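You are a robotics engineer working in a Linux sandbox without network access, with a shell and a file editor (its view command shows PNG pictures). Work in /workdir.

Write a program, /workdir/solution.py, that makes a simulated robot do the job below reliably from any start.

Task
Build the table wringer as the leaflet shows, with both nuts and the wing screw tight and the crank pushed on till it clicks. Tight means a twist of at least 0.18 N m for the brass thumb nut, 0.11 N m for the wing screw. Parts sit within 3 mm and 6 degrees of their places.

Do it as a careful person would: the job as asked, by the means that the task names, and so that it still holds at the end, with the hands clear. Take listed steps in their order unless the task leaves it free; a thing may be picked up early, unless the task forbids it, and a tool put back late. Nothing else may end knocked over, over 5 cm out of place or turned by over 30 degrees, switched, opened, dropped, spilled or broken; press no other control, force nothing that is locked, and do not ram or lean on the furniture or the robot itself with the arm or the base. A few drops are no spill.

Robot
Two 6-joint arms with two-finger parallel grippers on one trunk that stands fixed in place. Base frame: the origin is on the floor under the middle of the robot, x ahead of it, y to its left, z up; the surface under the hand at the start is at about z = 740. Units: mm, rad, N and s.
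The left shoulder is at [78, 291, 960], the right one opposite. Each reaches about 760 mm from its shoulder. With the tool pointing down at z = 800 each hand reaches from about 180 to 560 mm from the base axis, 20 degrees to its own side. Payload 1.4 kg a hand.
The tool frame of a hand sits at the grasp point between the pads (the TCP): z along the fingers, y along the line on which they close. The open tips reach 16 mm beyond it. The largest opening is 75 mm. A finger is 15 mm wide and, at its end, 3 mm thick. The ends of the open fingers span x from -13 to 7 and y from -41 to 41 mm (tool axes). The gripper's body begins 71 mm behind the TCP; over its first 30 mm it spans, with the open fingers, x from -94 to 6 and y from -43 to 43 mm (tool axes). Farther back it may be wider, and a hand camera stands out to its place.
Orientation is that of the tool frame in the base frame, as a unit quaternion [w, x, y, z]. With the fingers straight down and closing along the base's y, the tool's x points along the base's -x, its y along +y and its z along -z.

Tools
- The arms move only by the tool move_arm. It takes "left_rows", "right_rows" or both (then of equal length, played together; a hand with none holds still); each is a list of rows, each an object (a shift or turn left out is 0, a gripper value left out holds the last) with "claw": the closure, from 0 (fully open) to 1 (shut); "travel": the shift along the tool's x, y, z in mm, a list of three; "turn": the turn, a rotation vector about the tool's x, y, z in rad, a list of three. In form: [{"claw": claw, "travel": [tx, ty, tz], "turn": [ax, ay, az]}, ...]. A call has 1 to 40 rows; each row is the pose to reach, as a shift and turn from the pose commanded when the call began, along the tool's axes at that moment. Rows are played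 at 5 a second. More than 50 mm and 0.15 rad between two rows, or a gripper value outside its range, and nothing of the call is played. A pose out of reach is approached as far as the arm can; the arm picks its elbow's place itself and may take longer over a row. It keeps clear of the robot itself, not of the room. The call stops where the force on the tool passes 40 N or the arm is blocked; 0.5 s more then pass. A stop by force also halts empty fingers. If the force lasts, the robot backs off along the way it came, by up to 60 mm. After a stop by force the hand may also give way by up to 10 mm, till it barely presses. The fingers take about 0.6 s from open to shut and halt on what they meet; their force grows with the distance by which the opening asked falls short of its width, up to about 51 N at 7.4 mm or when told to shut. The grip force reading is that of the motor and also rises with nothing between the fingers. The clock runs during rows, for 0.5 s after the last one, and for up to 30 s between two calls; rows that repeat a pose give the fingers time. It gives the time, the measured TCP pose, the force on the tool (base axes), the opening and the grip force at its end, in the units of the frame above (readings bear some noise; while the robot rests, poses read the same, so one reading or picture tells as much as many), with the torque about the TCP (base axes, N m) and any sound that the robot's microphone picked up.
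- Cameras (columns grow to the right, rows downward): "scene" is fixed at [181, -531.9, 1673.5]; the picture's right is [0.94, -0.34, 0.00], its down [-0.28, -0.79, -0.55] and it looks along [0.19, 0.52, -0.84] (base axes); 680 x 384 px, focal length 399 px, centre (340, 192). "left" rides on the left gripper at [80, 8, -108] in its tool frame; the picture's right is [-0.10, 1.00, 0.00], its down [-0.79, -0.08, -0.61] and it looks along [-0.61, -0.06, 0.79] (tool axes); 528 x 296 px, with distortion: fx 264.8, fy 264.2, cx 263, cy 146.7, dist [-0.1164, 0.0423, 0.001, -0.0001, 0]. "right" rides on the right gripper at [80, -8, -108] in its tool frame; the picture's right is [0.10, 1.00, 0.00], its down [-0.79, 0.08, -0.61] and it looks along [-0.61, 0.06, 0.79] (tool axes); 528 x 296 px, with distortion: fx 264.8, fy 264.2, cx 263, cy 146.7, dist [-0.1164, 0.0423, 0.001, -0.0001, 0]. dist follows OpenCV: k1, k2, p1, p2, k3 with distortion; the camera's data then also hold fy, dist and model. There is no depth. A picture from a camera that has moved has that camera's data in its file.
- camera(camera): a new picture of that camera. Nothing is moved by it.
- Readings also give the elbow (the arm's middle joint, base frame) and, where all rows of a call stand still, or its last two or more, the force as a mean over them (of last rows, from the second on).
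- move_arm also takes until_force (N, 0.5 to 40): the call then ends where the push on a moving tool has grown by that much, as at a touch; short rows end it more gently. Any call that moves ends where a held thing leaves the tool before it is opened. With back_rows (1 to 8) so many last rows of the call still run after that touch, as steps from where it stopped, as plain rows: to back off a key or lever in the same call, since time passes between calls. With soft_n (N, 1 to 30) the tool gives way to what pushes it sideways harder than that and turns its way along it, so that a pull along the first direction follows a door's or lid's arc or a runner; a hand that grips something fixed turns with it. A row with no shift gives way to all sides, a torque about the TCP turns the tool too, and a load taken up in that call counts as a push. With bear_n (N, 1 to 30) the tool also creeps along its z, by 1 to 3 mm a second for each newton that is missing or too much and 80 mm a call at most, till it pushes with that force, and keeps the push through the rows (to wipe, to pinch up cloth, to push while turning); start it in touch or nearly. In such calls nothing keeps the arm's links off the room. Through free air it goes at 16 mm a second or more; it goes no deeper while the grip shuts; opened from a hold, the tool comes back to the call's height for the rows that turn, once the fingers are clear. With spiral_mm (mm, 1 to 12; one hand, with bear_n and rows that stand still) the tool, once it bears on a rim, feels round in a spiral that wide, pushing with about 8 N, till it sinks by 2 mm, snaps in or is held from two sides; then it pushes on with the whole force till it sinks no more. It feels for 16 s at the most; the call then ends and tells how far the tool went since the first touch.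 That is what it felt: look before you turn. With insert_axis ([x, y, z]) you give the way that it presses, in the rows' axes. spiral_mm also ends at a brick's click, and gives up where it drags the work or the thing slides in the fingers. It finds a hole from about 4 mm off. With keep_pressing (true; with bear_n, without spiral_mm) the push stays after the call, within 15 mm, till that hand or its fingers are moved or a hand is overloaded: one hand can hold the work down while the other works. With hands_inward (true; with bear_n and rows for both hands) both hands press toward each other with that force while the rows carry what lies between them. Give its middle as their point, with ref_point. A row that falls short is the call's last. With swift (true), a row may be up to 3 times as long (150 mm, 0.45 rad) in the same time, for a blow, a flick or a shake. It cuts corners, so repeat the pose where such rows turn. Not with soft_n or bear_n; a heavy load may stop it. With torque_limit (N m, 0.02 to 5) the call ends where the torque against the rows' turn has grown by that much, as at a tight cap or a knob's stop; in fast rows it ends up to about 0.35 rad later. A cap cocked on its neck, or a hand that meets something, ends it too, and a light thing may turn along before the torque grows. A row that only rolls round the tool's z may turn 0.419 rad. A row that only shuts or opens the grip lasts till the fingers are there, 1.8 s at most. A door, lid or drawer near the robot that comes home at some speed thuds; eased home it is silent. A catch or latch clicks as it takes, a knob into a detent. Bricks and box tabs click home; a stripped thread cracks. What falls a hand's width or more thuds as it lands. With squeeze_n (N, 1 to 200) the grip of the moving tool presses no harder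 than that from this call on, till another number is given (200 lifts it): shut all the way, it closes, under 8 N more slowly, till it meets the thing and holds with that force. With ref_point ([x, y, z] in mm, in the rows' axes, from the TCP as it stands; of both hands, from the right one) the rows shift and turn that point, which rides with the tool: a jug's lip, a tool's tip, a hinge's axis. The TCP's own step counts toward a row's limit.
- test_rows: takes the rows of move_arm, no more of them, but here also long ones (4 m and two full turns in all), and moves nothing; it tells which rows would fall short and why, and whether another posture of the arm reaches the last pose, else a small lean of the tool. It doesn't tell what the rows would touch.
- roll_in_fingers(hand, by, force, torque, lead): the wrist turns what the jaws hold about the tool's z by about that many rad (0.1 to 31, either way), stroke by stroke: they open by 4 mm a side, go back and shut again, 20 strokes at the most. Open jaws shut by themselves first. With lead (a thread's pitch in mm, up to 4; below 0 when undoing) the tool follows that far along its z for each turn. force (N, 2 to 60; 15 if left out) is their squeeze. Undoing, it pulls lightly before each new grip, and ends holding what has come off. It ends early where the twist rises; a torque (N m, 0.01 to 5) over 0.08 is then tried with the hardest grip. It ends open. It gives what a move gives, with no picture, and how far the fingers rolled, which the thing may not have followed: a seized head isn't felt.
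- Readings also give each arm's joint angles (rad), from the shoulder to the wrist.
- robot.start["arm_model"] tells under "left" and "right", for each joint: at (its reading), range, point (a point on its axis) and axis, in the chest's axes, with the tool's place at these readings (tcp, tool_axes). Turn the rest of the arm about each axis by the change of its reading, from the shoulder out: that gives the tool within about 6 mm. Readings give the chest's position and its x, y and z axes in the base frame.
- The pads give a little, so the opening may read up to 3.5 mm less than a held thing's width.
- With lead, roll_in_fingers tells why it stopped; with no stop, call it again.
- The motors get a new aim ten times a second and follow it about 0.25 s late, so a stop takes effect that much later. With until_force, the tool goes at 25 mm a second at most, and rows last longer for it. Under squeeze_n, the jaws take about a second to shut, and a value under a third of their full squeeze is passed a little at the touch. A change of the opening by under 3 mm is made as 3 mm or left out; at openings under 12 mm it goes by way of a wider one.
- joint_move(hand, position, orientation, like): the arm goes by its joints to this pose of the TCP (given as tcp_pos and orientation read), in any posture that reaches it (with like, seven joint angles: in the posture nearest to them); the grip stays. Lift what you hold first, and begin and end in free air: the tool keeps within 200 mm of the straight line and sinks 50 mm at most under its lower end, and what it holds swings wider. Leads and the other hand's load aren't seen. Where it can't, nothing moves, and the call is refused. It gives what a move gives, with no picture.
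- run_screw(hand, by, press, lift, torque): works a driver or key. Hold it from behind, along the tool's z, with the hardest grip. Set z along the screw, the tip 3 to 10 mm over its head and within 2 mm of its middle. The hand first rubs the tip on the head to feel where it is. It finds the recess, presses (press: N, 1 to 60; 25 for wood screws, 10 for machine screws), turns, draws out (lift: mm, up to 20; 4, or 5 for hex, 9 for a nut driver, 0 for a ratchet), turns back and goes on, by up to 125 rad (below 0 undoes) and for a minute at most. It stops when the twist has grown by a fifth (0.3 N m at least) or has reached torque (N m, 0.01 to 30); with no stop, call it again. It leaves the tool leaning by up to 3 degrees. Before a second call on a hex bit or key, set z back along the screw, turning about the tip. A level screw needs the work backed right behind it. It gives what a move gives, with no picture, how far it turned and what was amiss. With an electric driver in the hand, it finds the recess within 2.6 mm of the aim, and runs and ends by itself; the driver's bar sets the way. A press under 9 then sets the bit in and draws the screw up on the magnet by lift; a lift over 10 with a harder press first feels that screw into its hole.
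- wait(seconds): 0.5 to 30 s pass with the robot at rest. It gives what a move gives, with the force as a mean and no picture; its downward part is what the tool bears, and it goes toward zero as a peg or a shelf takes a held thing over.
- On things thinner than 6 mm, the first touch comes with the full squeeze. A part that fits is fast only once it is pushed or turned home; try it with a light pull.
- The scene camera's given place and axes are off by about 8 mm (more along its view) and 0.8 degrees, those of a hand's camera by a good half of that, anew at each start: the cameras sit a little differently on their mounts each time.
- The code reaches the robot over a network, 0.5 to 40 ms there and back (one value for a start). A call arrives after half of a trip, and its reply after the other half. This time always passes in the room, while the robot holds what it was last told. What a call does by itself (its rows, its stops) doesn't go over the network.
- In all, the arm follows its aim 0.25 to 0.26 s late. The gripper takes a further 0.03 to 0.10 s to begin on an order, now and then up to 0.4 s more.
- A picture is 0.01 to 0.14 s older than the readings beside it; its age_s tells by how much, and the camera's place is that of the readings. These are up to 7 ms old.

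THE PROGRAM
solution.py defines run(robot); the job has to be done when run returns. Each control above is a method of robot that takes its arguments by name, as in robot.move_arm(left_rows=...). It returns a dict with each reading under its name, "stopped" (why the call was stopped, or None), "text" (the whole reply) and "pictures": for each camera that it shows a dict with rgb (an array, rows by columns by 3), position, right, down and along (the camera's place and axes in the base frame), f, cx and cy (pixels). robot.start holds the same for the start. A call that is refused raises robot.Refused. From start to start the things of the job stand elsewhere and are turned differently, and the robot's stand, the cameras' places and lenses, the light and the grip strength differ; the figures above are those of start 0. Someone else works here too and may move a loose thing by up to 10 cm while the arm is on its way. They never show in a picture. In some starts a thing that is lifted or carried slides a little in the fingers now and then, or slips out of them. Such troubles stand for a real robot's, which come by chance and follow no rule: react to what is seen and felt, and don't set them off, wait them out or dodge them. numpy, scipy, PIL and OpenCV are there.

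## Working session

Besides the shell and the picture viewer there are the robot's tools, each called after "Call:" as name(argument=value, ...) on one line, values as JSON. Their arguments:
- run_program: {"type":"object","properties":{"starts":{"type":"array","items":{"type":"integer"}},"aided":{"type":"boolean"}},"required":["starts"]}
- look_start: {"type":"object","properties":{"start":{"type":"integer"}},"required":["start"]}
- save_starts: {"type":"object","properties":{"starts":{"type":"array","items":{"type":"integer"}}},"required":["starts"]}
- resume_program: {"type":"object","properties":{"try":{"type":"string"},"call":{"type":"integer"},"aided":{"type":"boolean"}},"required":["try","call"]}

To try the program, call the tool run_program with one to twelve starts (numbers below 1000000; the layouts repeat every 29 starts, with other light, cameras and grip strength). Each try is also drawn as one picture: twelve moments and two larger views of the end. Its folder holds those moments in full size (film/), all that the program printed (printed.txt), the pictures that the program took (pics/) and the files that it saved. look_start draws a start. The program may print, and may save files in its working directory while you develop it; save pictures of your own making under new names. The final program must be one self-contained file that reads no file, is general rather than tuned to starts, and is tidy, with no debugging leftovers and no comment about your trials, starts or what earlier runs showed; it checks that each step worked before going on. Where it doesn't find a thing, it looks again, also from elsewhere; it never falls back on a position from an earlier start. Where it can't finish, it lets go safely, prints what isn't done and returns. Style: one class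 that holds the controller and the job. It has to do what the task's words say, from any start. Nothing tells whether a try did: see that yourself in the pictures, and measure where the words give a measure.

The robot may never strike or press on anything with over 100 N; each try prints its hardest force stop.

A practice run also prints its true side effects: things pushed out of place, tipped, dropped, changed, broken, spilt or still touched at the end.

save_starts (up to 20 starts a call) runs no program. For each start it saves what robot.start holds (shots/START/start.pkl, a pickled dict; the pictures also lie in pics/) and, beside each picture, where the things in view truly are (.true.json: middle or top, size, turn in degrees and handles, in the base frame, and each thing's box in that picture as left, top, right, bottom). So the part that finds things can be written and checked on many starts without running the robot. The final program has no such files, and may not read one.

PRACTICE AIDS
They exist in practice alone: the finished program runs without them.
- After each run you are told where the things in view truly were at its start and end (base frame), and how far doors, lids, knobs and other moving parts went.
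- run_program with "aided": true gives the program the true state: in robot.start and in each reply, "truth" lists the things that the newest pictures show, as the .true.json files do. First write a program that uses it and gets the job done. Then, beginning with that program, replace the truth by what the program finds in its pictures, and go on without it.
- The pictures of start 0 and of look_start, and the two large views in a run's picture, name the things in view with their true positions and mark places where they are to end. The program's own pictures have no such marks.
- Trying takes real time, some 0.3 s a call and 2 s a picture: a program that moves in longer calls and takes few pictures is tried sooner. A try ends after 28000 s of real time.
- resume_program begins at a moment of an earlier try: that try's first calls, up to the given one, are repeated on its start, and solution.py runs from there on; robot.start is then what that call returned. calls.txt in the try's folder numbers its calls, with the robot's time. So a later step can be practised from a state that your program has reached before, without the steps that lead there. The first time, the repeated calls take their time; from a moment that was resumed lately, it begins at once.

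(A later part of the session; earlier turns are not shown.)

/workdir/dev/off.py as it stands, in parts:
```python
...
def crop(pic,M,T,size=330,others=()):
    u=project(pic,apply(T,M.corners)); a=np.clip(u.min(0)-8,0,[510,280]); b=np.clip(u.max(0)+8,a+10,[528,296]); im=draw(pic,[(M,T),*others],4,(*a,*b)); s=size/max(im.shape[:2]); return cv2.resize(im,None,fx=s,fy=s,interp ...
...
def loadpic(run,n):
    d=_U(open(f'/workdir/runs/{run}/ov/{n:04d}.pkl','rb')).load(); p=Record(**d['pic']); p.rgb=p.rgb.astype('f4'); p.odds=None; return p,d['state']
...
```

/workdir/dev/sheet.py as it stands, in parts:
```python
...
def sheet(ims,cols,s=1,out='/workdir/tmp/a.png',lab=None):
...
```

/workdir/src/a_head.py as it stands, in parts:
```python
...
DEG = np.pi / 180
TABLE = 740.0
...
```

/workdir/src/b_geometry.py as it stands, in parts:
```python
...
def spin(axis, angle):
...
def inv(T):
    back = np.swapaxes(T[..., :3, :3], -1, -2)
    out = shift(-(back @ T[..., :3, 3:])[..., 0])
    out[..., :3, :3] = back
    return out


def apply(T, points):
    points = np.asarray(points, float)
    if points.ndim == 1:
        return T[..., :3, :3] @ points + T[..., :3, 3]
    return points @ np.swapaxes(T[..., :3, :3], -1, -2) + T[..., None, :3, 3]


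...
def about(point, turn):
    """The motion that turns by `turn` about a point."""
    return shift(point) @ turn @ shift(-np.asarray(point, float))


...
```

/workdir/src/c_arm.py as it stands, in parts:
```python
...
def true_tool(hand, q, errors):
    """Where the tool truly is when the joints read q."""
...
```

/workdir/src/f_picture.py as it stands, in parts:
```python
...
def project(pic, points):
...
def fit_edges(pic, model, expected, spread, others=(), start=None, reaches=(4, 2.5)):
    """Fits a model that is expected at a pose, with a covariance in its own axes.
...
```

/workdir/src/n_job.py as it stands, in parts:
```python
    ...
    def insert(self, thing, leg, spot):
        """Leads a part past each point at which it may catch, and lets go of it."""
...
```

```bash
cd /workdir/runs/025_start58; grep -n "INSTALL" log.txt; awk '/INSTALL spring/,0' log.txt | grep -v -e "meas .* frame" -e "appr calls" -e "meas .* beam" -e "end of stroke" | cut -c1-140 | head -150
```

```text
51:157 308s INSTALL pan [ 0.  0. 12.]
100:222 419s INSTALL pan [ 0.  0. 12.]
118:250 457s INSTALL bearing [100.   0.  56.]
134:275 489s INSTALL bearing [-100.    0.   56.]
151:301 528s INSTALL wooden roller [ 0.  0. 78.]
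170:330 578s INSTALL top roller [  0.   0. 122.]
186:359 621s INSTALL block [100.   0. 122.]
209:400 685s INSTALL block [-100.    0.  122.]
225:427 719s INSTALL spring [  0.   0. 142.]
241:451 752s INSTALL beam [  0.   0. 173.]
257:474 791s INSTALL collar [100.  -16.5 189. ]
281:514 862s INSTALL collar [-100.    16.5  189. ]
298:535 900s INSTALL nut [100.  -16.5 201. ]
346:655 1150s INSTALL nut [-100.    16.5  201. ]
385:763 1364s INSTALL screw [  0.   0. 162.]
431:827 1487s INSTALL screw [  0.   0. 162.]
472:884 1584s INSTALL screw [  0.   0. 162.]
479:889 1592s INSTALL screw [  0.   0. 162.]
523:946 1704s INSTALL screw [  0.   0. 162.]
427 719s INSTALL spring [  0.   0. 142.]
427 719s PLAN spring left cost 2.0 tilt 10 lean 0 at [ 0.5  0.  16. ] [219.8 601.6 740. ] -> [329.6 126.5 882. ] cpu 0.0
430 726s   meas 430 spring share 0.99 n 159 sur 1  [ 0.3 -1.3  0.4] [-0.  -0.1 -0.2]
436 733s   load 436 spring share 0.99 n 71 w 11.5 [-0.1  0.1  0.1] [-0.3 -0.1 -0.1]
438 739s   load 438 spring share 0.88 n 69 w 11.5 [0.1 0.  0.7] [-0.2  0.3 -0. ]
443 743s   load 443 spring share 1.00 n 69 w 11.5 [0.1 0.  0.6] [-0.2  0.4  0. ]
446 747s   lower to 22.0 gap 1.1 miss [0.9 0.3 1.1] F [-0.1, 0.0, 2.3] 11.5
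448 750s   lower to -1.5 gap 2.0 miss [0.4 0.6 2. ] F [0.9, 0.3, 5.7] 11.5
451 752s   GAUGE 451 spring h 3.6 [(np.float64(0.96), 101)] [-0.   1.   3.6] [0.1 0.1 0.2]
451 752s CK spring cpu 115
451 752s INSTALL beam [  0.   0. 173.]
451 752s PLAN beam right cost 2.9 tilt 20 lean 0 at [-19.3   0.   10.1] [ 368.6 -419.3  740. ] -> [329.6 126.4 913. ] cpu 0.1
460 766s   load 460 beam share 0.98 n 173 w 53.8 [-0.6  0.   0.7] [-0.1 -0.   0. ]
462 772s   load 462 beam share 0.98 n 173 w 53.8 [-0.6  0.   0.8] [-0.1 -0.1  0.1]
467 778s   lower to 35.5 gap 8.1 miss [-2.  -1.   8.1] F [1.7, 3.3, 15.4] 53.8
467 778s   WIGGLE
469 786s   lower to 35.5 gap -6.0 miss [-0.  -0.1 -6. ] F [9.2, 12.7, 0.6] 53.8
471 788s   lower to -1.5 gap 3.9 miss [0.4 0.1 3.9] F [5.1, 4.6, 8.7] 53.8
474 791s   GAUGE 474 beam h 0.6 [(np.float64(0.98), 177)] [0.6 0.4 0.6] [0.  0.  0.1]
474 791s CK beam cpu 116
474 791s INSTALL collar [100.  -16.5 189. ]
474 791s PLAN collar right cost 2.5 tilt 10 lean 0 at [-0.1  0.  11. ] [ 300.2 -342.7  740. ] -> [250. -90. 740.] cpu 0.5
474 791s PLAN collar left cost 3.5 tilt 0 lean 0 at [ 0.  0. 11.] [250. -90. 740.] -> [404.5 194.6 929. ] cpu 0.5
476 797s   meas 476 collar share 0.93 n 66 sur 0  [ 0.7 -0.   0.4] [-0.  -0.1  0. ]
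481 803s   load 481 collar share 0.99 n 57 w 18.1 [-0.1  0.   0.3] [-0.   0.7  0. ]
483 806s   load 483 collar share 0.97 n 57 w 18.1 [0.2 0.  0. ] [-0.  -0.1  0. ]
488 812s   meas 488 collar share 0.91 n 74 sur 0  [-0.9  0.8  0.1] [ 0.  0. -0.]
488 812s PLAN collar left cost 3.0 tilt 0 lean 0 at [ 0.  0. 11.] [249.2 -89.3 740. ] -> [404.5 194.6 929. ] cpu 0.4
492 825s   meas 492 collar share 0.94 n 68 sur 0  [-0.2 -0.4  0.6] [-0.1 -0.  -0. ]
499 834s   load 499 collar share 0.71 n 56 w 18.2 [-1.1  0.   0.1] [-0.1  2.1 -0. ]
502 842s   load 502 collar share 0.88 n 56 w 18.2 [-1. -0.  0.] [-0.1  1.3  0. ]
507 849s   lower to 19.5 gap 6.9 miss [-1.7 -0.8  6.9] F [1.4, 0.4, 15.0] 18.2
507 849s   WIGGLE
509 856s   lower to 19.5 gap -0.6 miss [ 0.  -1.9 -0.6] F [8.0, -1.0, 2.1] 18.2
511 859s   lower to -1.5 gap 2.9 miss [ 0.  -1.4  2.9] F [5.7, -0.6, 6.2] 18.2
514 862s   GAUGE 514 collar h -1.6 [(np.float64(0.94), 31)] [ 1.2  1.3 -1.6] [ 0.1 -1.6 45. ]
514 862s CK collar cpu 119
514 862s INSTALL collar [-100.    16.5  189. ]
514 862s PLAN collar right cost 3.6 tilt 20 lean 0 at [-0.2  0.  11. ] [ 535.7 -169.   740. ] -> [254.8  58.  929. ] cpu 0.4
518 872s   meas 518 collar share 0.93 n 68 sur 0  [-0.5  0.3 -0.3] [-0.   0.1  0. ]
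524 879s   load 524 collar share 1.00 n 56 w 18.8 [-0.4  0.   0.5] [ 0.   0.8 -0. ]
526 883s   load 526 collar share 0.98 n 56 w 18.8 [-0.4  0.   0.7] [ 0.   0.1 -0. ]
528 886s   lower to 19.5 gap 6.8 miss [-0.9 -2.5  6.8] F [0.7, 1.0, 14.4] 18.8
528 886s   WIGGLE
530 894s   lower to 19.5 gap -2.1 miss [-0.8 -0.5 -2.1] F [5.6, 7.4, 3.6] 18.8
532 897s   lower to -1.5 gap 2.6 miss [-0.9 -1.1  2.6] F [2.5, 4.4, 8.6] 18.8
535 900s   GAUGE 535 collar h 3.0 [(np.float64(0.9), 63)] [-1.4 -0.1  3. ] [-0.9 -4.  -0. ]
535 900s CK collar cpu 121
535 900s INSTALL nut [100.  -16.5 201. ]
535 900s PLAN nut left cost 2.0 tilt 10 lean 0 at [ 0.3  0.  11. ] [307.6 -78.3 740. ] -> [404.6 194.6 941. ] cpu 0.1
539 912s   meas 539 nut share 0.92 n 84 sur 0  [-0.8  0.2 -0. ] [ 0.  0. -0.]
544 919s   load 544 nut share 1.00 n 73 w 26.9 [1.1 0.1 0.1] [-0.1  0.6  0. ]
546 922s   load 546 nut share 1.00 n 73 w 26.9 [1.  0.  0.1] [-0.1  0.8  0. ]
551 928s   lower to 7.5 gap 6.0 miss [-2.6  0.7  6. ] F [3.3, -1.0, 13.6] 26.9
551 928s   WIGGLE
553 936s   lower to 7.5 gap 6.0 miss [-2.6 -0.3  6. ] F [4.0, 0.0, 12.9] 26.9
555 938s   load 555 nut share 0.98 n 73 w 26.9 [1.  0.  0.1] [-0.   0.9  0. ]
560 943s   lower to 7.5 gap 6.4 miss [-2.4  0.3  6.4] F [3.8, -0.3, 13.7] 26.9
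560 943s   WIGGLE
562 951s   lower to 7.5 gap 1.0 miss [-0.4  1.   1. ] F [7.0, -1.1, 5.4] 26.9
563 952s   lower to 7.0 gap 1.4 miss [-0.5  1.   1.4] F [5.6, -0.8, 6.3] 26.9
566 956s   GAUGE 566 nut h 10.0 [(np.float64(0.93), 87)] [ 0.9  2.  10. ] [   1.9    1.2 -105. ]
569 962s   GAUGE 569 nut h 12.5 [(np.float64(0.97), 84)] [-2.3 -0.9 12.5] [  -1.6   -0.3 -105. ]
595 1018s   GAUGE 595 nut h 7.8 [(np.float64(0.9), 100)] [1.9 0.2 7.8] [   1.8   -1.  -107.5]
626 1086s   GAUGE 626 nut h 3.1 [(np.float64(0.84), 100)] [ 0.5 -0.1  3.1] [-0.2 -0.7 72.5]
648 1142s   > move_arm | stops so far: 8, the hardest at 48 N stopped in row 18 (left hand): the torque grew by the amount asked; the comman
655 1150s CK nut cpu 124
655 1150s INSTALL nut [-100.    16.5  201. ]
655 1150s PLAN nut right cost 2.0 tilt 20 lean 0 at [ 0.7  0.  11.1] [ 371.5 -142.3  740. ] -> [255.   58.1 941. ] cpu 0.1
659 1158s   meas 659 nut share 0.91 n 89 sur 0  [-0.3  0.9 -0. ] [0. 0. 0.]
664 1165s   load 664 nut share 0.99 n 67 w 26.0 [ 0.9 -0.1  0. ] [-0.  -0.1  0. ]
666 1168s   load 666 nut share 0.98 n 67 w 26.0 [ 0.8 -0.   0.3] [ 0.  -0.6  0. ]
671 1174s   lower to 7.5 gap 1.5 miss [ 0.1 -1.2  1.5] F [3.3, 4.8, 8.4] 26.0
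672 1175s   lower to 7.0 gap 2.0 miss [ 0.1 -1.1  2. ] F [2.8, 5.2, 7.0] 26.0
675 1178s   GAUGE 675 nut h 10.2 [(np.float64(0.98), 87)] [-1.4  0.3 10.2] [ 1.3 -0.  -0. ]
678 1188s   GAUGE 678 nut h 11.1 [(np.float64(0.87), 84)] [-1.8 -0.  11.1] [-0.4  1.  -0. ]
703 1239s   GAUGE 703 nut h 6.0 [(np.float64(0.86), 98)] [ 0.4 -0.4  6. ] [-0.8 -0.5 -2.5]
734 1308s   GAUGE 734 nut h 5.0 [(np.float64(0.84), 107)] [ 2.3 -0.6  5. ] [ -2.5  -0.1 177.5]
756 1356s   > move_arm | stops so far: 8, the hardest at 48 N stopped in row 5 (left hand): the torque grew by the amount asked; the command
763 1364s CK nut cpu 126
763 1364s INSTALL screw [  0.   0. 162.]
763 1364s PLAN screw right cost 6.1 tilt -50 lean 0 at [ 0.   2.3 53.4] [ 518.6 -364.   747.8] -> [330.1 126.2 902. ] cpu 0.5
767 1374s   meas 767 screw share 0.64 n 140 sur 5 BAD [ 1.8 -1.1  2.6] [-0.  -3.1  0.1]
767 1374s   meas 767 screw share 0.65 n 141 sur 3  [ 2.9 -0.5  3.7] [ 0.  -4.3  0. ]
773 1382s   load 773 screw share 0.65 n 100 w 49.6 [ 0.8  0.1 -0.1] [ 0.1  0.8 -0.7]
775 1387s   load 775 screw share 0.73 n 102 w 49.6 [1.2 0.1 0.4] [ 0.  -1.2 -0.1]
780 1394s   lower to 22.1 gap 9.2 miss [-0.8  2.4  9.2] F [5.7, 0.6, 5.8] 49.4
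780 1394s   WIGGLE
782 1402s   lower to 22.1 gap -3.5 miss [-0.3  1.1 -3.5] F [11.6, 6.2, -0.3] 49.4
783 1404s   lower to 6.5 gap 4.5 miss [-0.8  1.3  4.5] F [6.6, 2.4, 4.4] 49.1
783 1404s   WIGGLE
785 1412s   lower to 6.5 gap 4.5 miss [-0.9  1.8  4.5] F [8.6, 2.2, 4.5] 49.1
787 1414s   load 787 screw share 0.85 n 102 w 49.1 [1.  0.  0.4] [ 0.3 -1.4 -0.1]
792 1420s   lower to 22.1 gap 1.0 miss [-0.1 -0.   1. ] F [2.1, 1.7, 2.3] 49.1
794 1422s   lower to 6.5 gap 5.1 miss [-0.9  0.   5.1] F [2.0, 1.0, 3.8] 49.1
794 1422s   WIGGLE
796 1430s   lower to 6.5 gap 4.6 miss [-1.2  1.2  4.6] F [8.7, 5.3, 2.5] 49.1
798 1432s   load 798 screw share 0.73 n 102 w 49.1 [0.8 0.1 0.3] [-0.1 -3.3 -0.4]
803 1438s   lower to 22.1 gap -0.4 miss [-0.9 -1.  -0.4] F [8.6, 3.8, 0.7] 49.1
804 1440s   lower to 6.5 gap 4.6 miss [-0.5 -0.3  4.6] F [1.8, 0.3, 3.5] 49.1
804 1440s   WIGGLE
806 1447s   lower to 6.5 gap 5.2 miss [-0.8  0.9  5.2] F [9.8, 3.2, 3.0] 49.0
808 1450s   load 808 screw share 0.73 n 102 w 49.0 [ 0.9 -0.1 -0.1] [ 0.1 -3.7  0.2]
813 1455s   lower to 22.1 gap 4.7 miss [-0.1 -0.5  4.7] F [-0.5, 0.0, 2.6] 49.0
813 1455s   WIGGLE
815 1463s   lower to 22.1 gap -0.6 miss [-0.7 -1.1 -0.6] F [11.4, 5.1, 0.2] 49.0
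816 1465s   lower to 6.5 gap 4.9 miss [-0.4 -0.2  4.9] F [7.6, 3.0, 3.9] 48.9
816 1465s   WIGGLE
818 1472s   lower to 6.5 gap 4.8 miss [-1.1  0.3  4.8] F [10.3, 3.8, 3.6] 48.9
820 1476s SETBACK the screw does not go in
820 1476s RECOVER
822 1481s   load 822 screw share 0.53 n 100 w 48.9 [ 0.9 -0.1 -0.1] [ 0.1 -3.7  0.2]
827 1487s   meas 827 screw share 0.74 n 137 sur 1  [ 2.   0.3 -2.3] [ 0.  -1.4 -0.1]
827 1487s INSTALL screw [  0.   0. 162.]
827 1487s PLAN screw right cost 6.3 tilt -50 lean 0 at [ 0.   2.3 53.4] [ 517.  -365.8  747.8] -> [330.3 126.3 902. ] cpu 0.5
830 1490s   meas 830 screw share 0.66 n 137 sur 3  [ 1.1 -0.6  2.1] [ 0.  -0.5  0. ]
837 1499s   load 837 screw share 0.73 n 100 w 49.3 [-0.5  0.  -0. ] [ 0.1 -0.1 -0.5]
839 1504s   load 839 screw share 0.84 n 100 w 49.1 [-0.2 -0.  -0.1] [ 0.  -0.5 -0.1]
844 1510s   lower to 22.1 gap -1.0 miss [-0.2 -0.6 -1. ] F [2.3, 0.8, 2.4] 49.1
845 1512s   lower to 6.5 gap 5.7 miss [-0.6  0.5  5.7] F [2.1, 0.0, 4.8] 49.1
845 1512s   WIGGLE
847 1520s   lower to 6.5 gap 5.8 miss [-0.9  1.   5.8] F [11.0, 2.5, 5.3] 49.3
849 1522s   load 849 screw share 0.82 n 101 w 49.1 [-0.5 -0.1  0.1] [ 0.1 -1.2  0.1]
853 1527s   lower to 22.1 gap -1.6 miss [-1.  -0.7 -1.6] F [11.2, 5.7, 0.5] 49.1
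854 1529s   lower to 6.5 gap 5.8 miss [-1.7  0.9  5.8] F [4.3, 1.7, 3.3] 49.1
854 1529s   WIGGLE
856 1536s   lower to 6.5 gap 6.0 miss [-2.   1.2  6. ] F [9.7, 4.7, 4.4] 49.1
858 1539s   load 858 screw share 0.86 n 101 w 49.1 [-0.8 -0.   0.1] [-0.1 -2.2 -0.1]
860 1542s   lower to 22.1 gap 3.2 miss [-0.6 -0.8  3.2] F [4.2, 1.9, 2.1] 49.1
862 1544s   lower to 6.5 gap 5.8 miss [-0.6  0.6  5.8] F [1.2, 1.9, 3.1] 49.1
862 1544s   WIGGLE
864 1552s   lower to 6.5 gap 6.1 miss [-1.8  1.1  6.1] F [9.0, 4.5, 4.4] 49.1
866 1554s   load 866 screw share 0.81 n 101 w 49.1 [-0.8  0.  -0. ] [-0.2 -2.8 -0.1]
871 1559s   lower to 22.1 gap 3.7 miss [-0.7 -0.5  3.7] F [3.5, 1.6, 1.5] 49.1
873 1562s   lower to 6.5 gap 5.8 miss [-0.9  0.3  5.8] F [-1.0, -0.4, 2.3] 49.3
873 1562s   WIGGLE
875 1569s   lower to 6.5 gap 6.3 miss [-2.   0.9  6.3] F [10.7, 4.8, 3.2] 49.1
877 1572s SETBACK the screw does not go in
877 1572s RECOVER
879 1578s   load 879 screw share 0.71 n 100 w 49.1 [-1.2 -0.  -0.7] [ 0.1 -0.7 -0.5]
884 1584s   meas 884 screw share 0.59 n 134 sur 0  [ 0.7  0.3 -1.7] [ 0.  -0.1 -0.1]
884 1584s INSTALL screw [  0.   0. 162.]
884 1584s PLAN screw right cost 6.3 tilt -50 lean 0 at [ 0.   2.3 53.4] [ 516.3 -367.1  747.8] -> [330.4 126.4 902. ] cpu 0.5
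887 1587s   meas 887 screw share 0.63 n 134 sur 1 BAD [ 0.7 -0.3  0.4] [ 0. -0.  0.]
887 1587s   meas 887 screw share 0.64 n 135 sur 3 BAD [4.6 0.  1.2] [ 0.  -4.4 -0.1]
887 1587s SETBACK the screw is not where it was
887 1587s RECOVER
889 1592s   meas 889 screw share 0.73 n 142 sur 1  [0.3 0.8 0. ] [ 0.  -0.3 -0.1]
889 1592s INSTALL screw [  0.   0. 162.]
889 1592s PLAN screw right cost 6.3 tilt -50 lean 0 at [ 0.   2.3 53.4] [ 516.  -371.7  747.8] -> [330.4 126.4 902. ] cpu 0.4
```

```bash
cd /workdir; cat dev/sheet.py; for r in 60 63; do awk '/INSTALL screw/,0' runs/025_start$r/log.txt | grep -v -e "meas .* frame" -e "appr calls" | cut -c1-130 | head -24; done; cat > dev/ovs.py <<'E'
import sys,cv2,numpy as np,glob
# ovs.py run n,n,n [run n,n]  -> tmp/a.png
ims=[]
a=sys.argv[1:]
for run,ns in zip(a[::2],a[1::2]):
    for n in ns.split(','):
        im=cv2.imread(glob.glob(f'/workdir/runs/{run}*/ov/{int(n):04d}.jpg')[0]); ims.append(im)
k=len(ims); c=1 if k==1 else 2 if k<=4 else 3
w=min(1056,1600//c); ims=[cv2.resize(i,(w,w*592//1056),interpolation=cv2.INTER_AREA) for i in ims]
while len(ims)%c: ims.append(0*ims[0])
cv2.imwrite('/workdir/tmp/a.png',np.vstack([np.hstack(ims[i:i+c]) for i in range(0,len(ims),c)]))
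E
python3 dev/ovs.py 025_start58 767,773,792,827 2>&1 | tail -1; ls runs/025_start58/ov | tail -60 | tr '\n' ' '
```

```text
import cv2,pickle,numpy as np,sys
def sheet(ims,cols,s=1,out='/workdir/tmp/a.png',lab=None):
    o=[]
    for i,im in enumerate(ims):
        im=cv2.resize(np.ascontiguousarray(im[...,::-1]),None,fx=s,fy=s,interpolation=cv2.INTER_CUBIC)
        cv2.putText(im,str(lab[i] if lab else i),(4,18),0,.6,(255,0,255),2); o.append(im)
    H=max(i.shape[0] for i in o);W=max(i.shape[1] for i in o)
    o=[cv2.copyMakeBorder(i,0,H-i.shape[0],0,W-i.shape[1],0) for i in o]
    while len(o)%cols: o.append(o[0]*0)
    cv2.imwrite(out,np.vstack([np.hstack(o[i:i+cols]) for i in range(0,len(o),cols)]))
if __name__=='__main__':
    L=pickle.load(open(f'/workdir/runs/{sys.argv[1]}/log.pkl','rb'))
    idx=eval(sys.argv[2]); sheet([L[i]['rgb'] for i in idx],int(sys.argv[3]),float(sys.argv[4]),lab=list(idx))
763 1418s INSTALL screw [  0.   0. 162.]
763 1418s PLAN screw left cost 5.1 tilt -50 lean 0 at [ 0.   2.3 53.4] [ 340.8 -225.5  747.8] -> [360.5  75.5 902. ] cpu 0.1
766 1423s   meas 766 screw share 0.55 n 152 sur 1 BAD [-0.6 -1.5  0.7] [-0.1  1.1 -0.1]
766 1423s   meas 766 screw share 0.65 n 152 sur 3 BAD [ 3.5 -0.7  1.9] [-0.1 -4.1 -0.1]
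766 1423s SETBACK the screw is not where it was
766 1423s RECOVER
770 1434s   meas 770 screw share 0.65 n 152 sur 0 BAD [-0.1 -0.1  0. ] [-0.   0.2 -0. ]
770 1434s INSTALL screw [  0.   0. 162.]
770 1434s PLAN screw left cost 5.1 tilt -50 lean 0 at [ 0.   2.3 53.4] [ 339.7 -222.3  747.8] -> [360.5  75.5 902. ] cpu 0.1
773 1438s   meas 773 screw share 0.60 n 141 sur 1 BAD [ 3.5  0.4 -0.3] [ 0. -3.  0.]
773 1438s   meas 773 screw share 0.61 n 137 sur 1 BAD [ 3.6  0.5 -0.2] [ 0.1 -3.2  0. ]
773 1438s SETBACK the screw is not where it was
773 1438s RECOVER
775 1441s   meas 775 screw share 0.55 n 158 sur 0 BAD [ 1.6  0.3 -0.6] [ 0.  -1.5  0. ]
775 1441s INSTALL screw [  0.   0. 162.]
775 1441s PLAN screw left cost 5.1 tilt -50 lean 0 at [ 0.   2.3 53.4] [ 343.5 -222.9  747.8] -> [360.5  75.5 902. ] cpu 0.1
778 1445s   meas 778 screw share 0.54 n 149 sur 1 BAD [ 3.4 -1.1  1.4] [-0.1 -1.  -0.1]
778 1445s   meas 778 screw share 0.57 n 151 sur 3 BAD [7.9 0.  3.4] [ 0.  -6.8 -0. ]
778 1445s SETBACK the screw is not where it was
778 1445s RECOVER
780 1450s   meas 780 screw share 0.56 n 134 sur 0 BAD [1.3 0.3 0.1] [ 0.  -1.8  0. ]
780 1450s INSTALL screw [  0.   0. 162.]
780 1450s PLAN screw left cost 5.1 tilt -50 lean 0 at [ 0.   2.3 53.4] [ 346.2 -220.8  747.8] -> [360.5  75.5 902. ] cpu 0.1
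783 1456s   meas 783 screw share 0.59 n 143 sur 3 BAD [10.  -0.4  0.3] [-0.  -0.3 -0. ]
809 1444s INSTALL screw [  0.   0. 162.]
809 1444s PLAN screw right cost 4.9 tilt -70 lean 0 at [ 0.   2.8 52.5] [ 488.1 -279.2  747.8] -> [ 335.6 -435.2  747.8] cpu 1.5
809 1444s PLAN screw right cost 6.0 tilt -50 lean 0 at [ 0.   2.3 53.4] [ 335.6 -435.2  747.8] -> [356.7 171.6 902. ] cpu 1.5
814 1456s   meas 814 screw share 0.53 n 132 sur 4 BAD [-0.1 -1.5  3.6] [-0.   0.3 -0.2]
814 1456s   meas 814 screw share 0.50 n 133 sur 2 BAD [-0.1 -1.1  4.3] [-0.   0.2 -0.1]
814 1456s SETBACK the screw is not where it was
814 1456s RECOVER
818 1466s   meas 818 beam share 0.83 n 25 sur 1  [ 0.1  0.3 -2.1] [-0.1  0.2 -0. ]
818 1466s   meas 818 screw share 0.61 n 104 sur 0 BAD [-0.1 -0.1  0.5] [ 0.  -0.3 -0. ]
818 1466s INSTALL screw [  0.   0. 162.]
818 1466s PLAN screw right cost 4.9 tilt 70 lean 0 at [-0.  -2.8 52.5] [ 478.  -287.3  747.8] -> [ 335.6 -435.2  747.8] cpu 1.5
818 1466s PLAN screw right cost 6.0 tilt -50 lean 0 at [ 0.   2.3 53.4] [ 335.6 -435.2  747.8] -> [356.7 171.6 902. ] cpu 1.5
821 1474s   meas 821 screw share 0.83 n 140 sur 3  [ 6.9 -0.8 -3.9] [ 0.  -5.4 -0.1]
827 1482s   load 827 screw share 0.93 n 152 w 49.2 [2.8 0.1 3.5] [ 0.  -4.8  0. ]
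829 1486s   load 829 screw share 0.92 n 148 w 49.2 [ 0.5  0.1 -0.4] [ 0.1 -0.9 -0. ]
834 1491s   meas 834 screw share 0.80 n 120 sur 0  [-0.7  0.7  0.6] [-0.  -0.6  0.1]
834 1491s PLAN screw right cost 5.5 tilt -50 lean 0 at [ 0.   2.3 53.4] [ 335.  -434.9  747.8] -> [356.7 171.6 902. ] cpu 0.1
838 1500s   meas 838 screw share 0.46 n 131 sur 0 BAD [ 0.9 -0.2  0.1] [-0.   0.9  0. ]
838 1500s   meas 838 screw share 0.44 n 130 sur 0 BAD [ 0.9 -0.2  0. ] [-0.   0.9 -0. ]
838 1500s SETBACK the screw is not where it was
838 1500s RECOVER
840 1507s   meas 840 screw share 0.65 n 132 sur 0 BAD [1.  0.1 0.3] [ 0.  -0.7  0. ]
840 1507s INSTALL screw [  0.   0. 162.]
840 1507s PLAN screw right cost 5.5 tilt -50 lean 0 at [ 0.   2.3 53.4] [ 339.1 -430.8  747.8] -> [356.6 171.5 902. ] cpu 0.1
IndexError: list index out of range
0773.jpg 0773.pkl 0775.jpg 0775.pkl 0787.jpg 0787.pkl 0798.jpg 0798.pkl 0808.jpg 0808.pkl 0822.jpg 0822.pkl 0827.jpg 0827.pkl 0830.jpg 0830.pkl 0837.jpg 0837.pkl 0839.jpg 0839.pkl 0849.jpg 0849.pkl 0858.jpg 0858.pkl 0866.jpg 0866.pkl 0879.jpg 0879.pkl 0884.jpg 0884.pkl 0887.jpg 0887.pkl 0889.jpg 0889.pkl 0892.jpg 0892.pkl 0898.jpg 0898.pkl 0900.jpg 0900.pkl 0912.jpg 0912.pkl 0922.jpg 0922.pkl 0930.jpg 0930.pkl 0941.jpg 0941.pkl 0946.jpg 0946.pkl 0949.jpg 0949.pkl 0955.jpg 0955.pkl 0957.jpg 0957.pkl 0962.jpg 0962.pkl 0966.jpg 0966.pkl 
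```

```bash
cd /workdir; cat > dev/ovc.py <<'E'
import sys,cv2,numpy as np,glob
# ovc.py size run n,n,n [run n,n] -> crops round the overlay's marks, raw beside overlay
sys.path.insert(0,'/workdir/dev')
from off import *
a=sys.argv[2:]; kind=sys.argv[1]; ims=[]
for run,ns in zip(a[::2],a[1::2]):
    for n in ns.split(','):
        pic,st=loadpic(run,int(n)); th=[t for t in st['things'] if t.kind==kind][0]
        eye=true_tool(pic.hand,pic.q,st['errors'][pic.hand])@st['mount'][pic.hand]
        T=inv(st['mount'][th.hand])@th.held if th.hand else inv(eye)@th.pose
        u=project(pic,apply(T,th.model.corners)); p=np.clip(u.min(0)-12,0,[510,280]); q=np.clip(u.max(0)+12,p+10,[528,296])
        im=cv2.imread(f'/workdir/runs/{run}/ov/{int(n):04d}.jpg')[int(2*p[1]):int(2*q[1]),int(2*p[0]):int(2*q[0]),::-1]
        s=380/max(im.shape[:2]); ims.append(cv2.resize(im,None,fx=s,fy=s,interpolation=cv2.INTER_CUBIC))
sheet(ims,4)
E
export OMP_NUM_THREADS=1; python3 dev/ovc.py screw 025_start58 767,773,830,887 025_start60 766,773 025_start63 814,838
```

```text
(no output)
```

View /workdir/tmp/a.png

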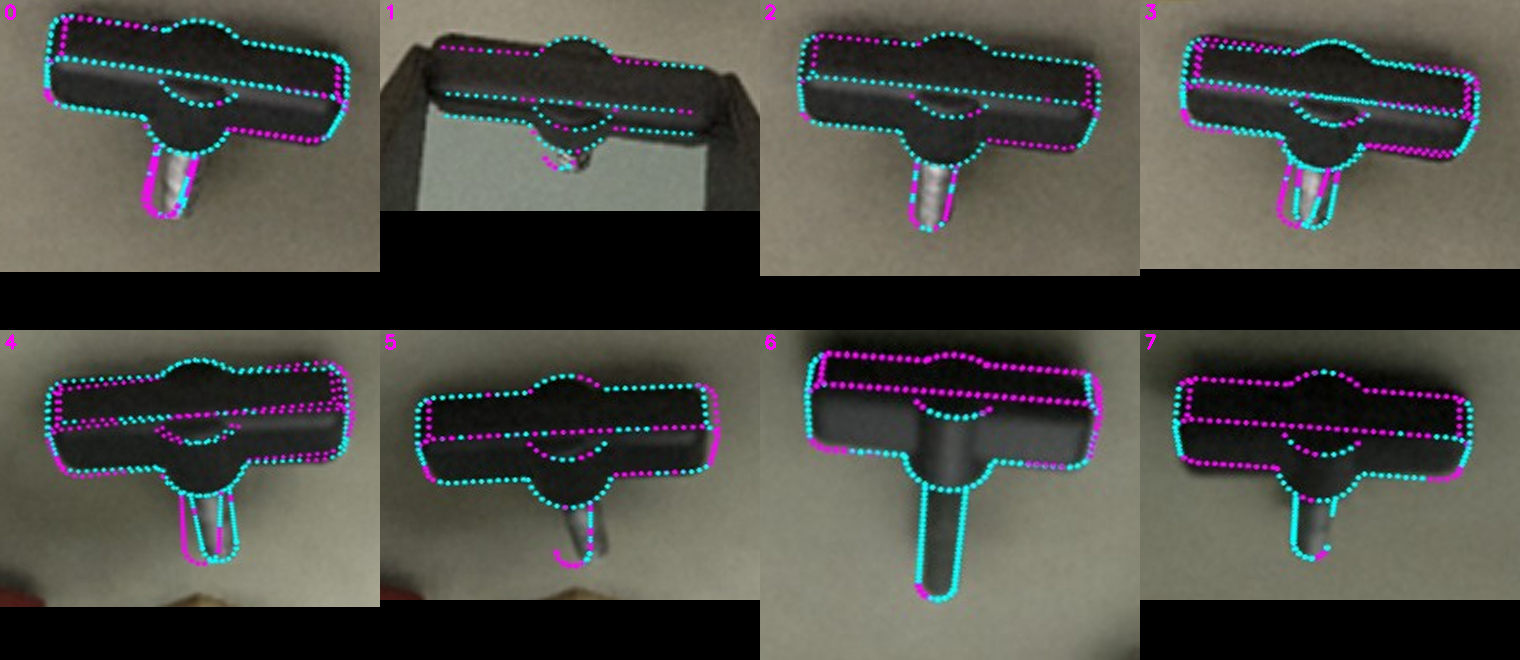

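```bash
cd /workdir; export OMP_NUM_THREADS=1; cat > tmp/t1.py <<'E'
import sys; sys.path.insert(0,'/workdir/dev')
from off import *
ims=[]
for run,ns in (('025_start58',(767,830,887,827)),('025_start60',(766,773,770)),('025_start63',(814,821,838,834,840))):
    for n in ns:
        pic,st=loadpic(run,n); th=[t for t in st['things'] if t.kind=='screw'][0]
        eye=true_tool(pic.hand,pic.q,st['errors'][pic.hand])@st['mount'][pic.hand]
        T=inv(eye)@th.pose; best=None
        for r in (-9,0,9):
          for p in (-6,0,6):
            T0=T@about((0,0,48),spin('z',r*DEG)@spin('x',p*DEG))
            f=fit_edges(pic,th.model,T0,np.diag([9,4,9,.01,.01,.01]),reaches=(6,4,2.5,2.5))
            if best is None or f.share>best.share: best=f
        W=eye@best.T
        print(run,n,'share %.2f'%best.share,'wing slope %.1f'%(np.arcsin(W[2,0])/DEG),'axis slope %.1f'%(np.arcsin(W[2,2])/DEG),'hub z %.1f'%(apply(W,(0,0,48))[2]-TABLE))
        ims.append(crop(pic,th.model,best.T,380))
sheet(ims,4)
E
python3 tmp/t1.py; grep -h -i "screw" runs/025_start60/printed.txt | head; ls shots | head -3; python3 - <<'E'
import json,glob
for f in sorted(glob.glob('/workdir/shots/*/pics/*.true.json'))[:40]:
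    for t in (lambda d:d if isinstance(d,list) else d.get('things',d))(json.load(open(f))):
        if 'wing' in json.dumps(t): print(f[15:30],json.dumps(t)[:260]); break
E
```

```text
025_start58 767 share 0.89 wing slope -3.7 axis slope -0.6 hub z 5.5
025_start58 830 share 0.87 wing slope -3.1 axis slope -0.8 hub z 6.8
025_start58 887 share 0.85 wing slope -4.7 axis slope -0.2 hub z 7.1
025_start58 827 share 0.95 wing slope -2.9 axis slope -0.3 hub z 7.7
025_start60 766 share 0.85 wing slope -5.5 axis slope -0.2 hub z 6.1
025_start60 773 share 0.84 wing slope -4.5 axis slope 0.0 hub z 7.2
025_start60 770 share 0.86 wing slope -4.9 axis slope -0.4 hub z 6.7
025_start63 814 share 0.53 wing slope -9.4 axis slope 2.8 hub z 5.3
025_start63 821 share 0.43 wing slope 9.9 axis slope -8.2 hub z 5.4
025_start63 838 share 0.59 wing slope 4.8 axis slope 1.1 hub z 8.1
025_start63 834 share 0.82 wing slope 0.3 axis slope 6.4 hub z 9.2
025_start63 840 share 0.79 wing slope 5.2 axis slope -1.5 hub z 6.7
Setback: the screw is not where it was.
Setback: the screw is not where it was.
Setback: the screw is not where it was.
Setback: the screw is not where it was.
Setback: the screw is not where it was.
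<run_path>.Setback: the screw is not where it was
0
1
10
```

View /workdir/tmp/a.png

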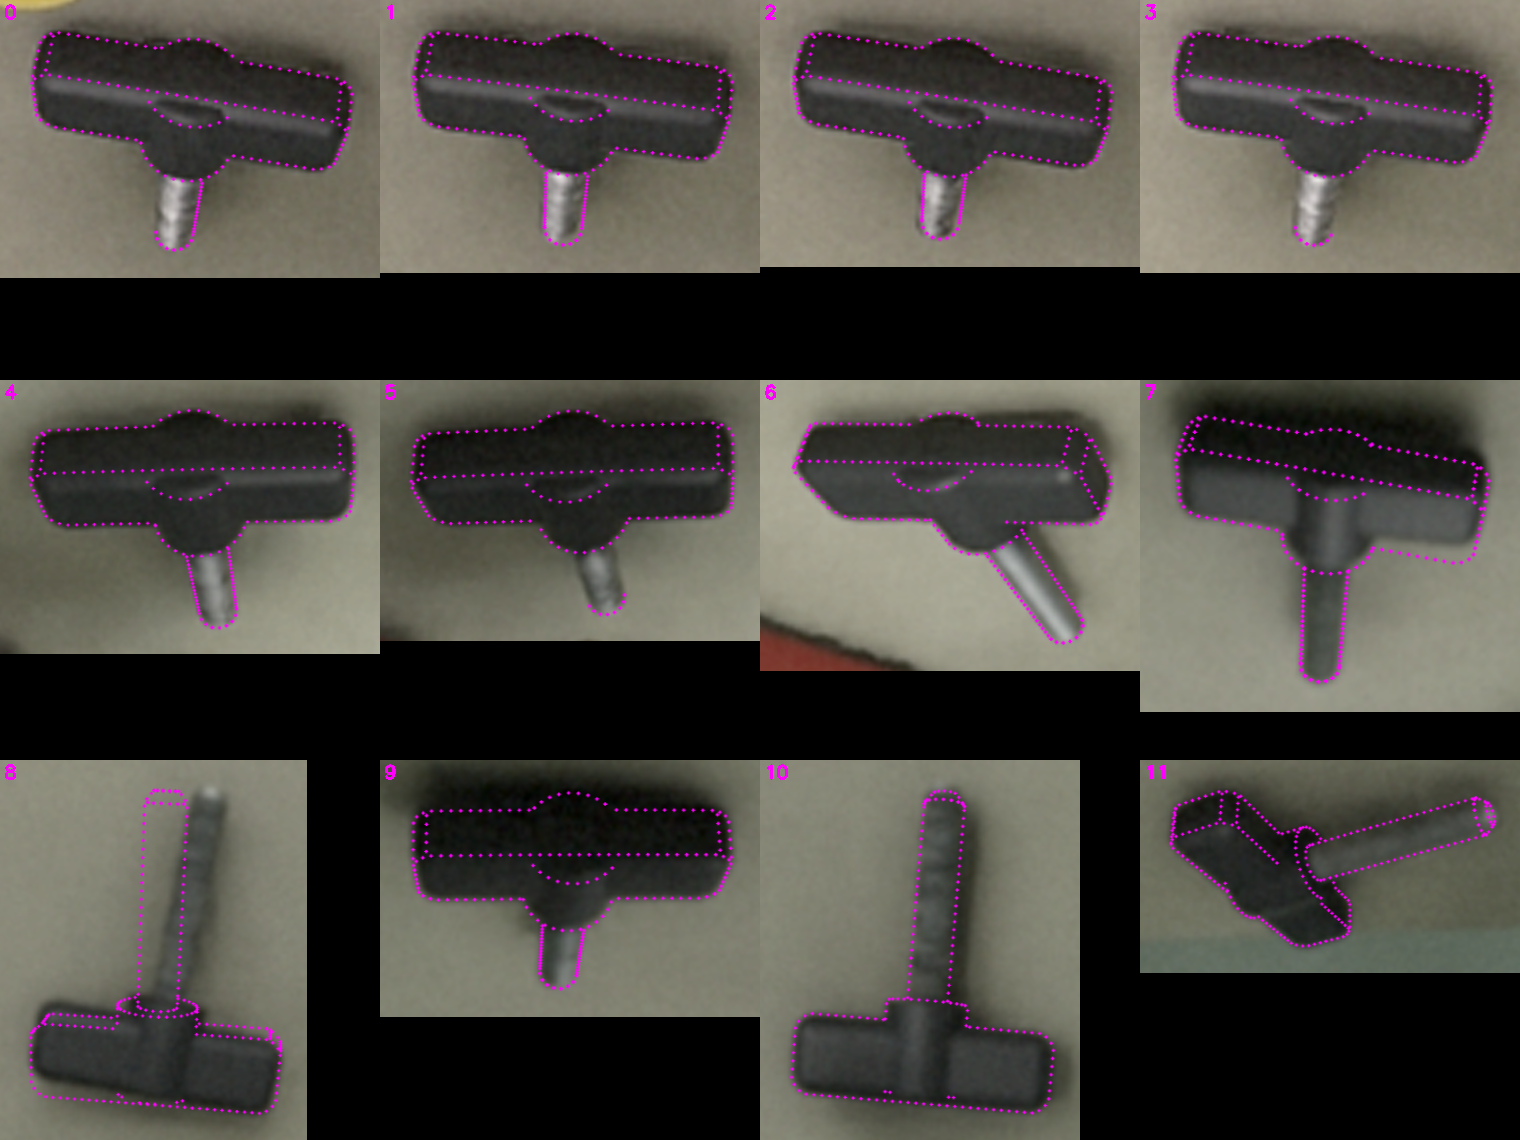

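```bash
cd /workdir; for r in 59 60; do echo == $r; awk '/INSTALL block/{f=1} /INSTALL spring/{if(f)exit} f' runs/025_start$r/log.txt | grep -v -e "meas .* frame" -e "appr calls" | sed 's/np.float64//g' | cut -c1-135 | head -64; done
```

```text
== 59
264 488s INSTALL block [100.   0. 122.]
264 488s PLAN block right cost 2.7 tilt 20 lean 0 at [ 0.  0. 21.] [ 352.6 -504.3  740. ] -> [292.2 -99.3 880. ] cpu 0.1
269 502s   meas 269 block share 0.71 n 133 sur 5  [-0.8 -2.  -1.9] [-0.1 -0.2 -0.8]
276 510s   load 276 block share 0.73 n 105 w 24.3 [-1.3  0.1  1.2] [ 0.1 -2.3  0.2]
278 514s   load 278 block share 0.78 n 105 w 24.3 [-1.4  0.1  1.1] [ 0.1 -2.1  0.2]
282 518s   load 282 block share 0.79 n 105 w 24.3 [-0.9  0.1  2.2] [ 0.1 -2.5  0.2]
286 523s   lower to 42.0 gap 7.4 miss [-1.7 -1.9  7.4] F [-1.4, 0.1, 21.9] 24.3
286 523s   WIGGLE
288 531s   lower to 42.0 gap 6.5 miss [-0.6 -1.8  6.5] F [-3.8, -3.0, 21.2] 24.3
290 532s   load 290 block share 0.70 n 106 w 24.3 [-0.5  0.1  1.9] [ 0.2 -0.7  0.1]
294 537s   lower to 42.0 gap 7.5 miss [-2.4 -1.1  7.5] F [-1.8, 1.1, 21.1] 24.3
294 537s   WIGGLE
296 545s   lower to 42.0 gap 7.1 miss [-2.3 -1.5  7.1] F [-4.5, -1.8, 19.6] 24.3
298 546s   load 298 block share 0.77 n 106 w 24.3 [-0.4  0.   1.8] [ 0.2 -0.9  0.1]
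301 550s   lower to 42.0 gap 7.4 miss [-2.6 -2.5  7.4] F [-1.7, 0.0, 20.3] 24.3
301 550s   WIGGLE
303 558s   lower to 42.0 gap 7.6 miss [-2.4 -2.2  7.6] F [-3.7, -3.1, 18.1] 24.3
305 559s   load 305 block share 0.76 n 105 w 24.3 [-0.6  0.1  1.9] [ 0.2 -0.6  0.2]
310 564s   lower to 42.0 gap 7.6 miss [-1.9 -1.8  7.6] F [0.0, -0.1, 19.9] 24.3
310 564s   WIGGLE
312 572s   lower to 42.0 gap 7.4 miss [-1.9 -2.1  7.4] F [-3.3, -3.6, 17.9] 24.3
314 576s SETBACK the block does not go in
314 576s RECOVER
316 580s   load 316 block share 0.76 n 106 w 24.3 [-1.3  0.2  5.4] [  0.1 -11.    0.3]
321 586s   meas 321 block share 0.71 n 126 sur 2  [-1.2  1.3 -1.1] [-0.  -0.1 -1.9]
321 586s INSTALL block [100.   0. 122.]
321 586s PLAN block right cost 2.7 tilt 20 lean 0 at [ 0.  0. 21.] [ 353.  -505.8  740. ] -> [292.  -99.4 880. ] cpu 0.1
324 589s   meas 324 block share 0.67 n 126 sur 1  [ 0.1 -0.2 -1. ] [-0.  -0.1 -0.2]
330 596s   load 330 block share 0.76 n 104 w 24.3 [-1.1  0.1  1.6] [-0.3 -0.8  0.3]
332 601s   load 332 block share 0.78 n 103 w 24.3 [-1.3  0.1  0.8] [-0.2 -1.5  0.3]
337 605s   load 337 block share 0.84 n 105 w 24.3 [-0.8  0.1  1.8] [-0.2 -1.2  0.3]
342 611s   lower to 42.0 gap 6.9 miss [-0.1 -1.2  6.9] F [-1.0, 0.8, 19.7] 24.3
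342 611s   WIGGLE
344 619s   lower to 42.0 gap -0.0 miss [ 0.2  0.8 -0. ] F [-5.1, -4.4, -3.4] 24.3
346 621s   lower to 18.0 gap 1.1 miss [ 1.1 -1.1  1.1] F [0.5, 1.1, 5.0] 24.3
349 624s   GAUGE 349 block h 18.4 [((0.62), 67), ((0.64), 73), ((0.86), 93)] [-0.5  0.4 18.4] [ 1.   2.4 -0.6]
349 624s CK block cpu 118
349 624s INSTALL block [-100.    0.  122.]
349 624s PLAN block right cost 2.5 tilt 10 lean 0 at [ 0.  0. 21.] [ 246.2 -229.   740. ] -> [220.  60. 740.] cpu 0.4
349 624s PLAN block left cost 3.1 tilt 20 lean 0 at [ 0.  0. 21.] [220.  60. 740.] -> [410.6  61.6 880. ] cpu 0.4
352 631s   meas 352 block share 0.62 n 126 sur 2 BAD [ 0.8  0.5 -1. ] [-0.   0.1 -1. ]
352 631s   meas 352 block share 0.63 n 125 sur 2 BAD [ 0.9  0.6 -1.1] [-0.1  0.1 -1.1]
352 631s SETBACK the block is not where it was
352 631s RECOVER
356 637s   meas 356 block share 0.73 n 115 sur 1  [-0.3  0.6 -0.5] [-0.   0.  -0.8]
356 637s INSTALL block [-100.    0.  122.]
356 637s PLAN block right cost 2.5 tilt 10 lean 0 at [ 0.  0. 21.] [ 248.1 -230.8  740. ] -> [220.  60. 740.] cpu 0.5
356 637s PLAN block left cost 3.1 tilt 20 lean 0 at [ 0.  0. 21.] [220.  60. 740.] -> [410.6  61.7 880. ] cpu 0.5
359 640s   meas 359 block share 0.69 n 126 sur 3  [-1.6  2.4 -0.9] [-0.   0.1 -1.4]
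364 647s   load 364 block share 0.78 n 106 w 24.3 [-2.2  0.1  4.5] [-0.  -0.8 -0. ]
366 652s   load 366 block share 0.76 n 107 w 24.3 [-0.3  0.   0.5] [-0.  -0.1 -0.1]
371 658s   meas 371 block share 0.81 n 127 sur 2  [ 2.1  0.4 -1.2] [-0.1  0.  -1.6]
371 658s PLAN block left cost 2.6 tilt 20 lean 0 at [ 0.  0. 21.] [221.9  60.4 740. ] -> [410.6  61.7 880. ] cpu 0.0
374 670s   meas 374 block share 0.86 n 131 sur 2  [-1.6 -1.4 -0.7] [0.  0.1 0.3]
381 679s   load 381 block share 0.77 n 100 w 24.3 [-2.7 -0.1  0.8] [-0.1  0.2 -0.1]
383 682s   load 383 block share 0.79 n 100 w 24.3 [-2.6 -0.1  0.8] [ 0.  -0.7 -0.2]
388 687s   load 388 block share 0.82 n 100 w 24.3 [-2.6 -0.1  0.6] [-0.1 -0.4 -0.1]
390 690s   lower to 42.0 gap 7.7 miss [-0.6 -0.1  7.7] F [-0.6, -1.2, 18.1] 24.3
390 690s   WIGGLE
392 698s   lower to 42.0 gap 0.7 miss [ 1.3 -0.4  0.7] F [-2.9, 0.5, 0.9] 24.3
394 700s   lower to 18.0 gap 0.7 miss [1.  0.2 0.7] F [-1.5, -0.4, 2.4] 24.3
397 704s   GAUGE 397 block h 0.6 [((0.88), 76)] [ 0.6 -0.3  0.6] [ 0.3 -0.2  0.5]
397 704s CK block cpu 124
== 60
274 496s INSTALL block [100.   0. 122.]
274 496s PLAN block right cost 2.6 tilt 20 lean 0 at [ 0.  0. 21.] [ 339.8 -119.3  740. ] -> [275.   25.1 880. ] cpu 0.1
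279 508s   meas 279 block share 0.73 n 122 sur 4  [ 0.2 -0.7 -1.9] [-0.   0.1 -0.3]
285 516s   load 285 block share 0.87 n 98 w 24.6 [-5.9  0.1  7.3] [-0.  -0.6 -0.4]
287 519s   load 287 block share 0.79 n 98 w 24.6 [ 0.3  0.  -0.2] [ 0.1 -0.6 -0.1]
292 524s   load 292 block share 0.91 n 98 w 24.6 [ 0.6 -0.  -0.8] [0.  0.4 0.1]
296 529s   lower to 42.0 gap -0.2 miss [ 0.3 -3.  -0.2] F [5.0, 5.4, 5.5] 24.3
298 531s   lower to 18.0 gap 15.1 miss [-2.8 -4.  15.1] F [0.7, -1.8, 31.6] 24.3
298 531s   WIGGLE
300 539s   lower to 18.0 gap 14.5 miss [-2.6 -3.4 14.5] F [-2.4, -4.5, 30.5] 24.3
302 542s   load 302 block share 0.90 n 96 w 24.3 [ 0.5  0.  -0.8] [-0.1  0.7  0.2]
305 546s   lower to 42.0 gap 5.0 miss [-1.2 -2.1  5. ] F [2.6, 2.4, 11.5] 24.3
305 546s   WIGGLE
307 554s   lower to 42.0 gap 4.9 miss [ 0.2 -2.6  4.9] F [-5.3, -5.5, 5.7] 24.3
309 555s   load 309 block share 0.88 n 96 w 24.3 [ 0.4 -0.  -0.7] [-0.1  0.6  0.2]
313 560s   lower to 42.0 gap 4.4 miss [-1.2 -3.3  4.4] F [1.8, 3.0, 12.7] 24.3
315 562s   lower to 18.0 gap 19.0 miss [-3.6 -5.3 19. ] F [-2.6, -3.4, 38.5] 24.3
315 562s   WIGGLE
317 571s   lower to 18.0 gap 18.7 miss [-2.7 -4.1 18.7] F [-8.3, -10.1, 34.2] 24.3
319 573s   load 319 block share 0.86 n 96 w 24.3 [ 0.3 -0.  -0.6] [-0.1  0.6  0.2]
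322 577s   lower to 42.0 gap 4.3 miss [-2.6 -3.6  4.3] F [3.9, 2.9, 10.3] 24.3
324 580s   > move_arm | stops so far: 2, the hardest at 46 N stopped in row 5 (right hand): the force on the tool passed its limit at 4
324 580s   lower to 18.0 gap 26.9 miss [-3.1 -4.3 26.9] F [-3.7, -4.8, 14.1] 24.3
324 580s   WIGGLE
326 588s   > move_arm | stops so far: 3, the hardest at 46 N stopped in row 8 (right hand): the force on the tool passed its limit at 4
326 588s   lower to 18.0 gap 27.0 miss [-2.8 -2.6 27. ] F [-1.2, -1.9, 16.2] 24.3
328 592s SETBACK the block does not go in
328 592s RECOVER
330 595s   load 330 block share 0.83 n 95 w 24.3 [-0.1  0.1 -0.1] [-0.2  0.2 -0.2]
335 601s   meas 335 block share 0.78 n 116 sur 8  [ 1.7 -6.  -1.5] [-0.   0.2 -3.4]
335 601s INSTALL block [100.   0. 122.]
335 601s PLAN block right cost 2.6 tilt 20 lean 0 at [ 0.  0. 21.] [ 343.8 -123.1  740. ] -> [274.4  25.6 880. ] cpu 0.1
338 604s   meas 338 block share 0.76 n 125 sur 4  [-0.1 -0.9 -1.2] [ 0.   0.1 -0.7]
343 610s   load 343 block share 0.77 n 97 w 24.3 [-1.4 -0.   1.5] [ 0.2 -1.4  0.1]
345 613s   load 345 block share 0.71 n 97 w 24.3 [-1.2 -0.   1.1] [ 0.1 -2.2  0.1]
351 619s   load 351 block share 0.76 n 97 w 24.3 [-1.2  0.   1.3] [ 0.1 -1.7 -0. ]
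356 625s   lower to 42.0 gap 7.2 miss [-0.6 -1.8  7.2] F [0.1, -0.3, 16.8] 24.3
356 625s   WIGGLE
358 632s   lower to 42.0 gap -0.6 miss [ 0.9 -0.2 -0.6] F [-6.3, -5.4, -3.0] 24.3
360 635s   lower to 18.0 gap 0.2 miss [-0.6 -0.7  0.2] F [-0.9, 0.3, 2.7] 24.3
363 638s   GAUGE 363 block h 0.6 [((0.83), 58)] [0.1 1.2 0.6] [  -0.9    1.6 -179.8]
363 638s CK block cpu 113
363 638s INSTALL block [-100.    0.  122.]
363 638s PLAN block right cost 2.5 tilt 10 lean 0 at [ 0.  0. 21.] [ 334.5 -385.4  740. ] -> [ 250. -120.  740.] cpu 0.5
363 638s PLAN block left cost 3.1 tilt 20 lean 0 at [ 0.  0. 21.] [ 250. -120.  740.] -> [447.2 126.3 880. ] cpu 0.5
366 645s   meas 366 block share 0.80 n 106 sur 13  [-7.3 -1.5 -0.6] [-0.   0.  -0.8]
372 653s   load 372 block share 0.78 n 94 w 24.3 [-0.7  0.1  1.4] [-0.  -1.7  0. ]
374 659s   load 374 block share 0.74 n 94 w 24.3 [-0.6  0.1  1.5] [-0.1 -1.7  0.1]
379 664s   meas 379 block share 0.77 n 119 sur 1  [-0.3 -1.3 -0.8] [-0.   0.1 -0.4]
379 664s PLAN block left cost 2.6 tilt 20 lean 0 at [ 0.  0. 21.] [ 250.6 -121.1  740. ] -> [447.2 126.3 880. ] cpu 0.1
383 681s   meas 383 block share 0.84 n 131 sur 4  [ 1.8 -0.7 -1.8] [ 0.2 -0.1  0.3]
390 689s   load 390 block share 0.82 n 114 w 24.3 [-0.9  0.   1. ] [ 0.1 -2.   0.2]
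392 693s   load 392 block share 0.77 n 113 w 24.3 [-1.6 -0.   1.1] [-0.   0.5  0.2]
397 698s   load 397 block share 0.86 n 114 w 24.3 [-1.  -0.   1.1] [ 0.1 -1.3  0.1]
402 704s   lower to 42.0 gap 5.7 miss [ 0.4 -1.3  5.7] F [-0.6, 1.4, 2.6] 24.3
402 704s   WIGGLE
404 712s   lower to 42.0 gap 4.4 miss [ 2.6 -1.3  4.4] F [-8.5, 1.8, -2.3] 24.3
406 714s   lower to 18.0 gap 5.3 miss [0.2 0.2 5.3] F [-0.6, -0.3, 3.3] 24.3
406 714s   WIGGLE
408 722s   lower to 18.0 gap 3.0 miss [0.9 0.7 3. ] F [-8.7, 2.9, -1.9] 24.3
411 725s   GAUGE 411 block h 0.8 [((0.79), 70)] [-0.1 -2.1  0.8] [ 0.1 -0.2  1.8]
411 725s CK block cpu 116
```

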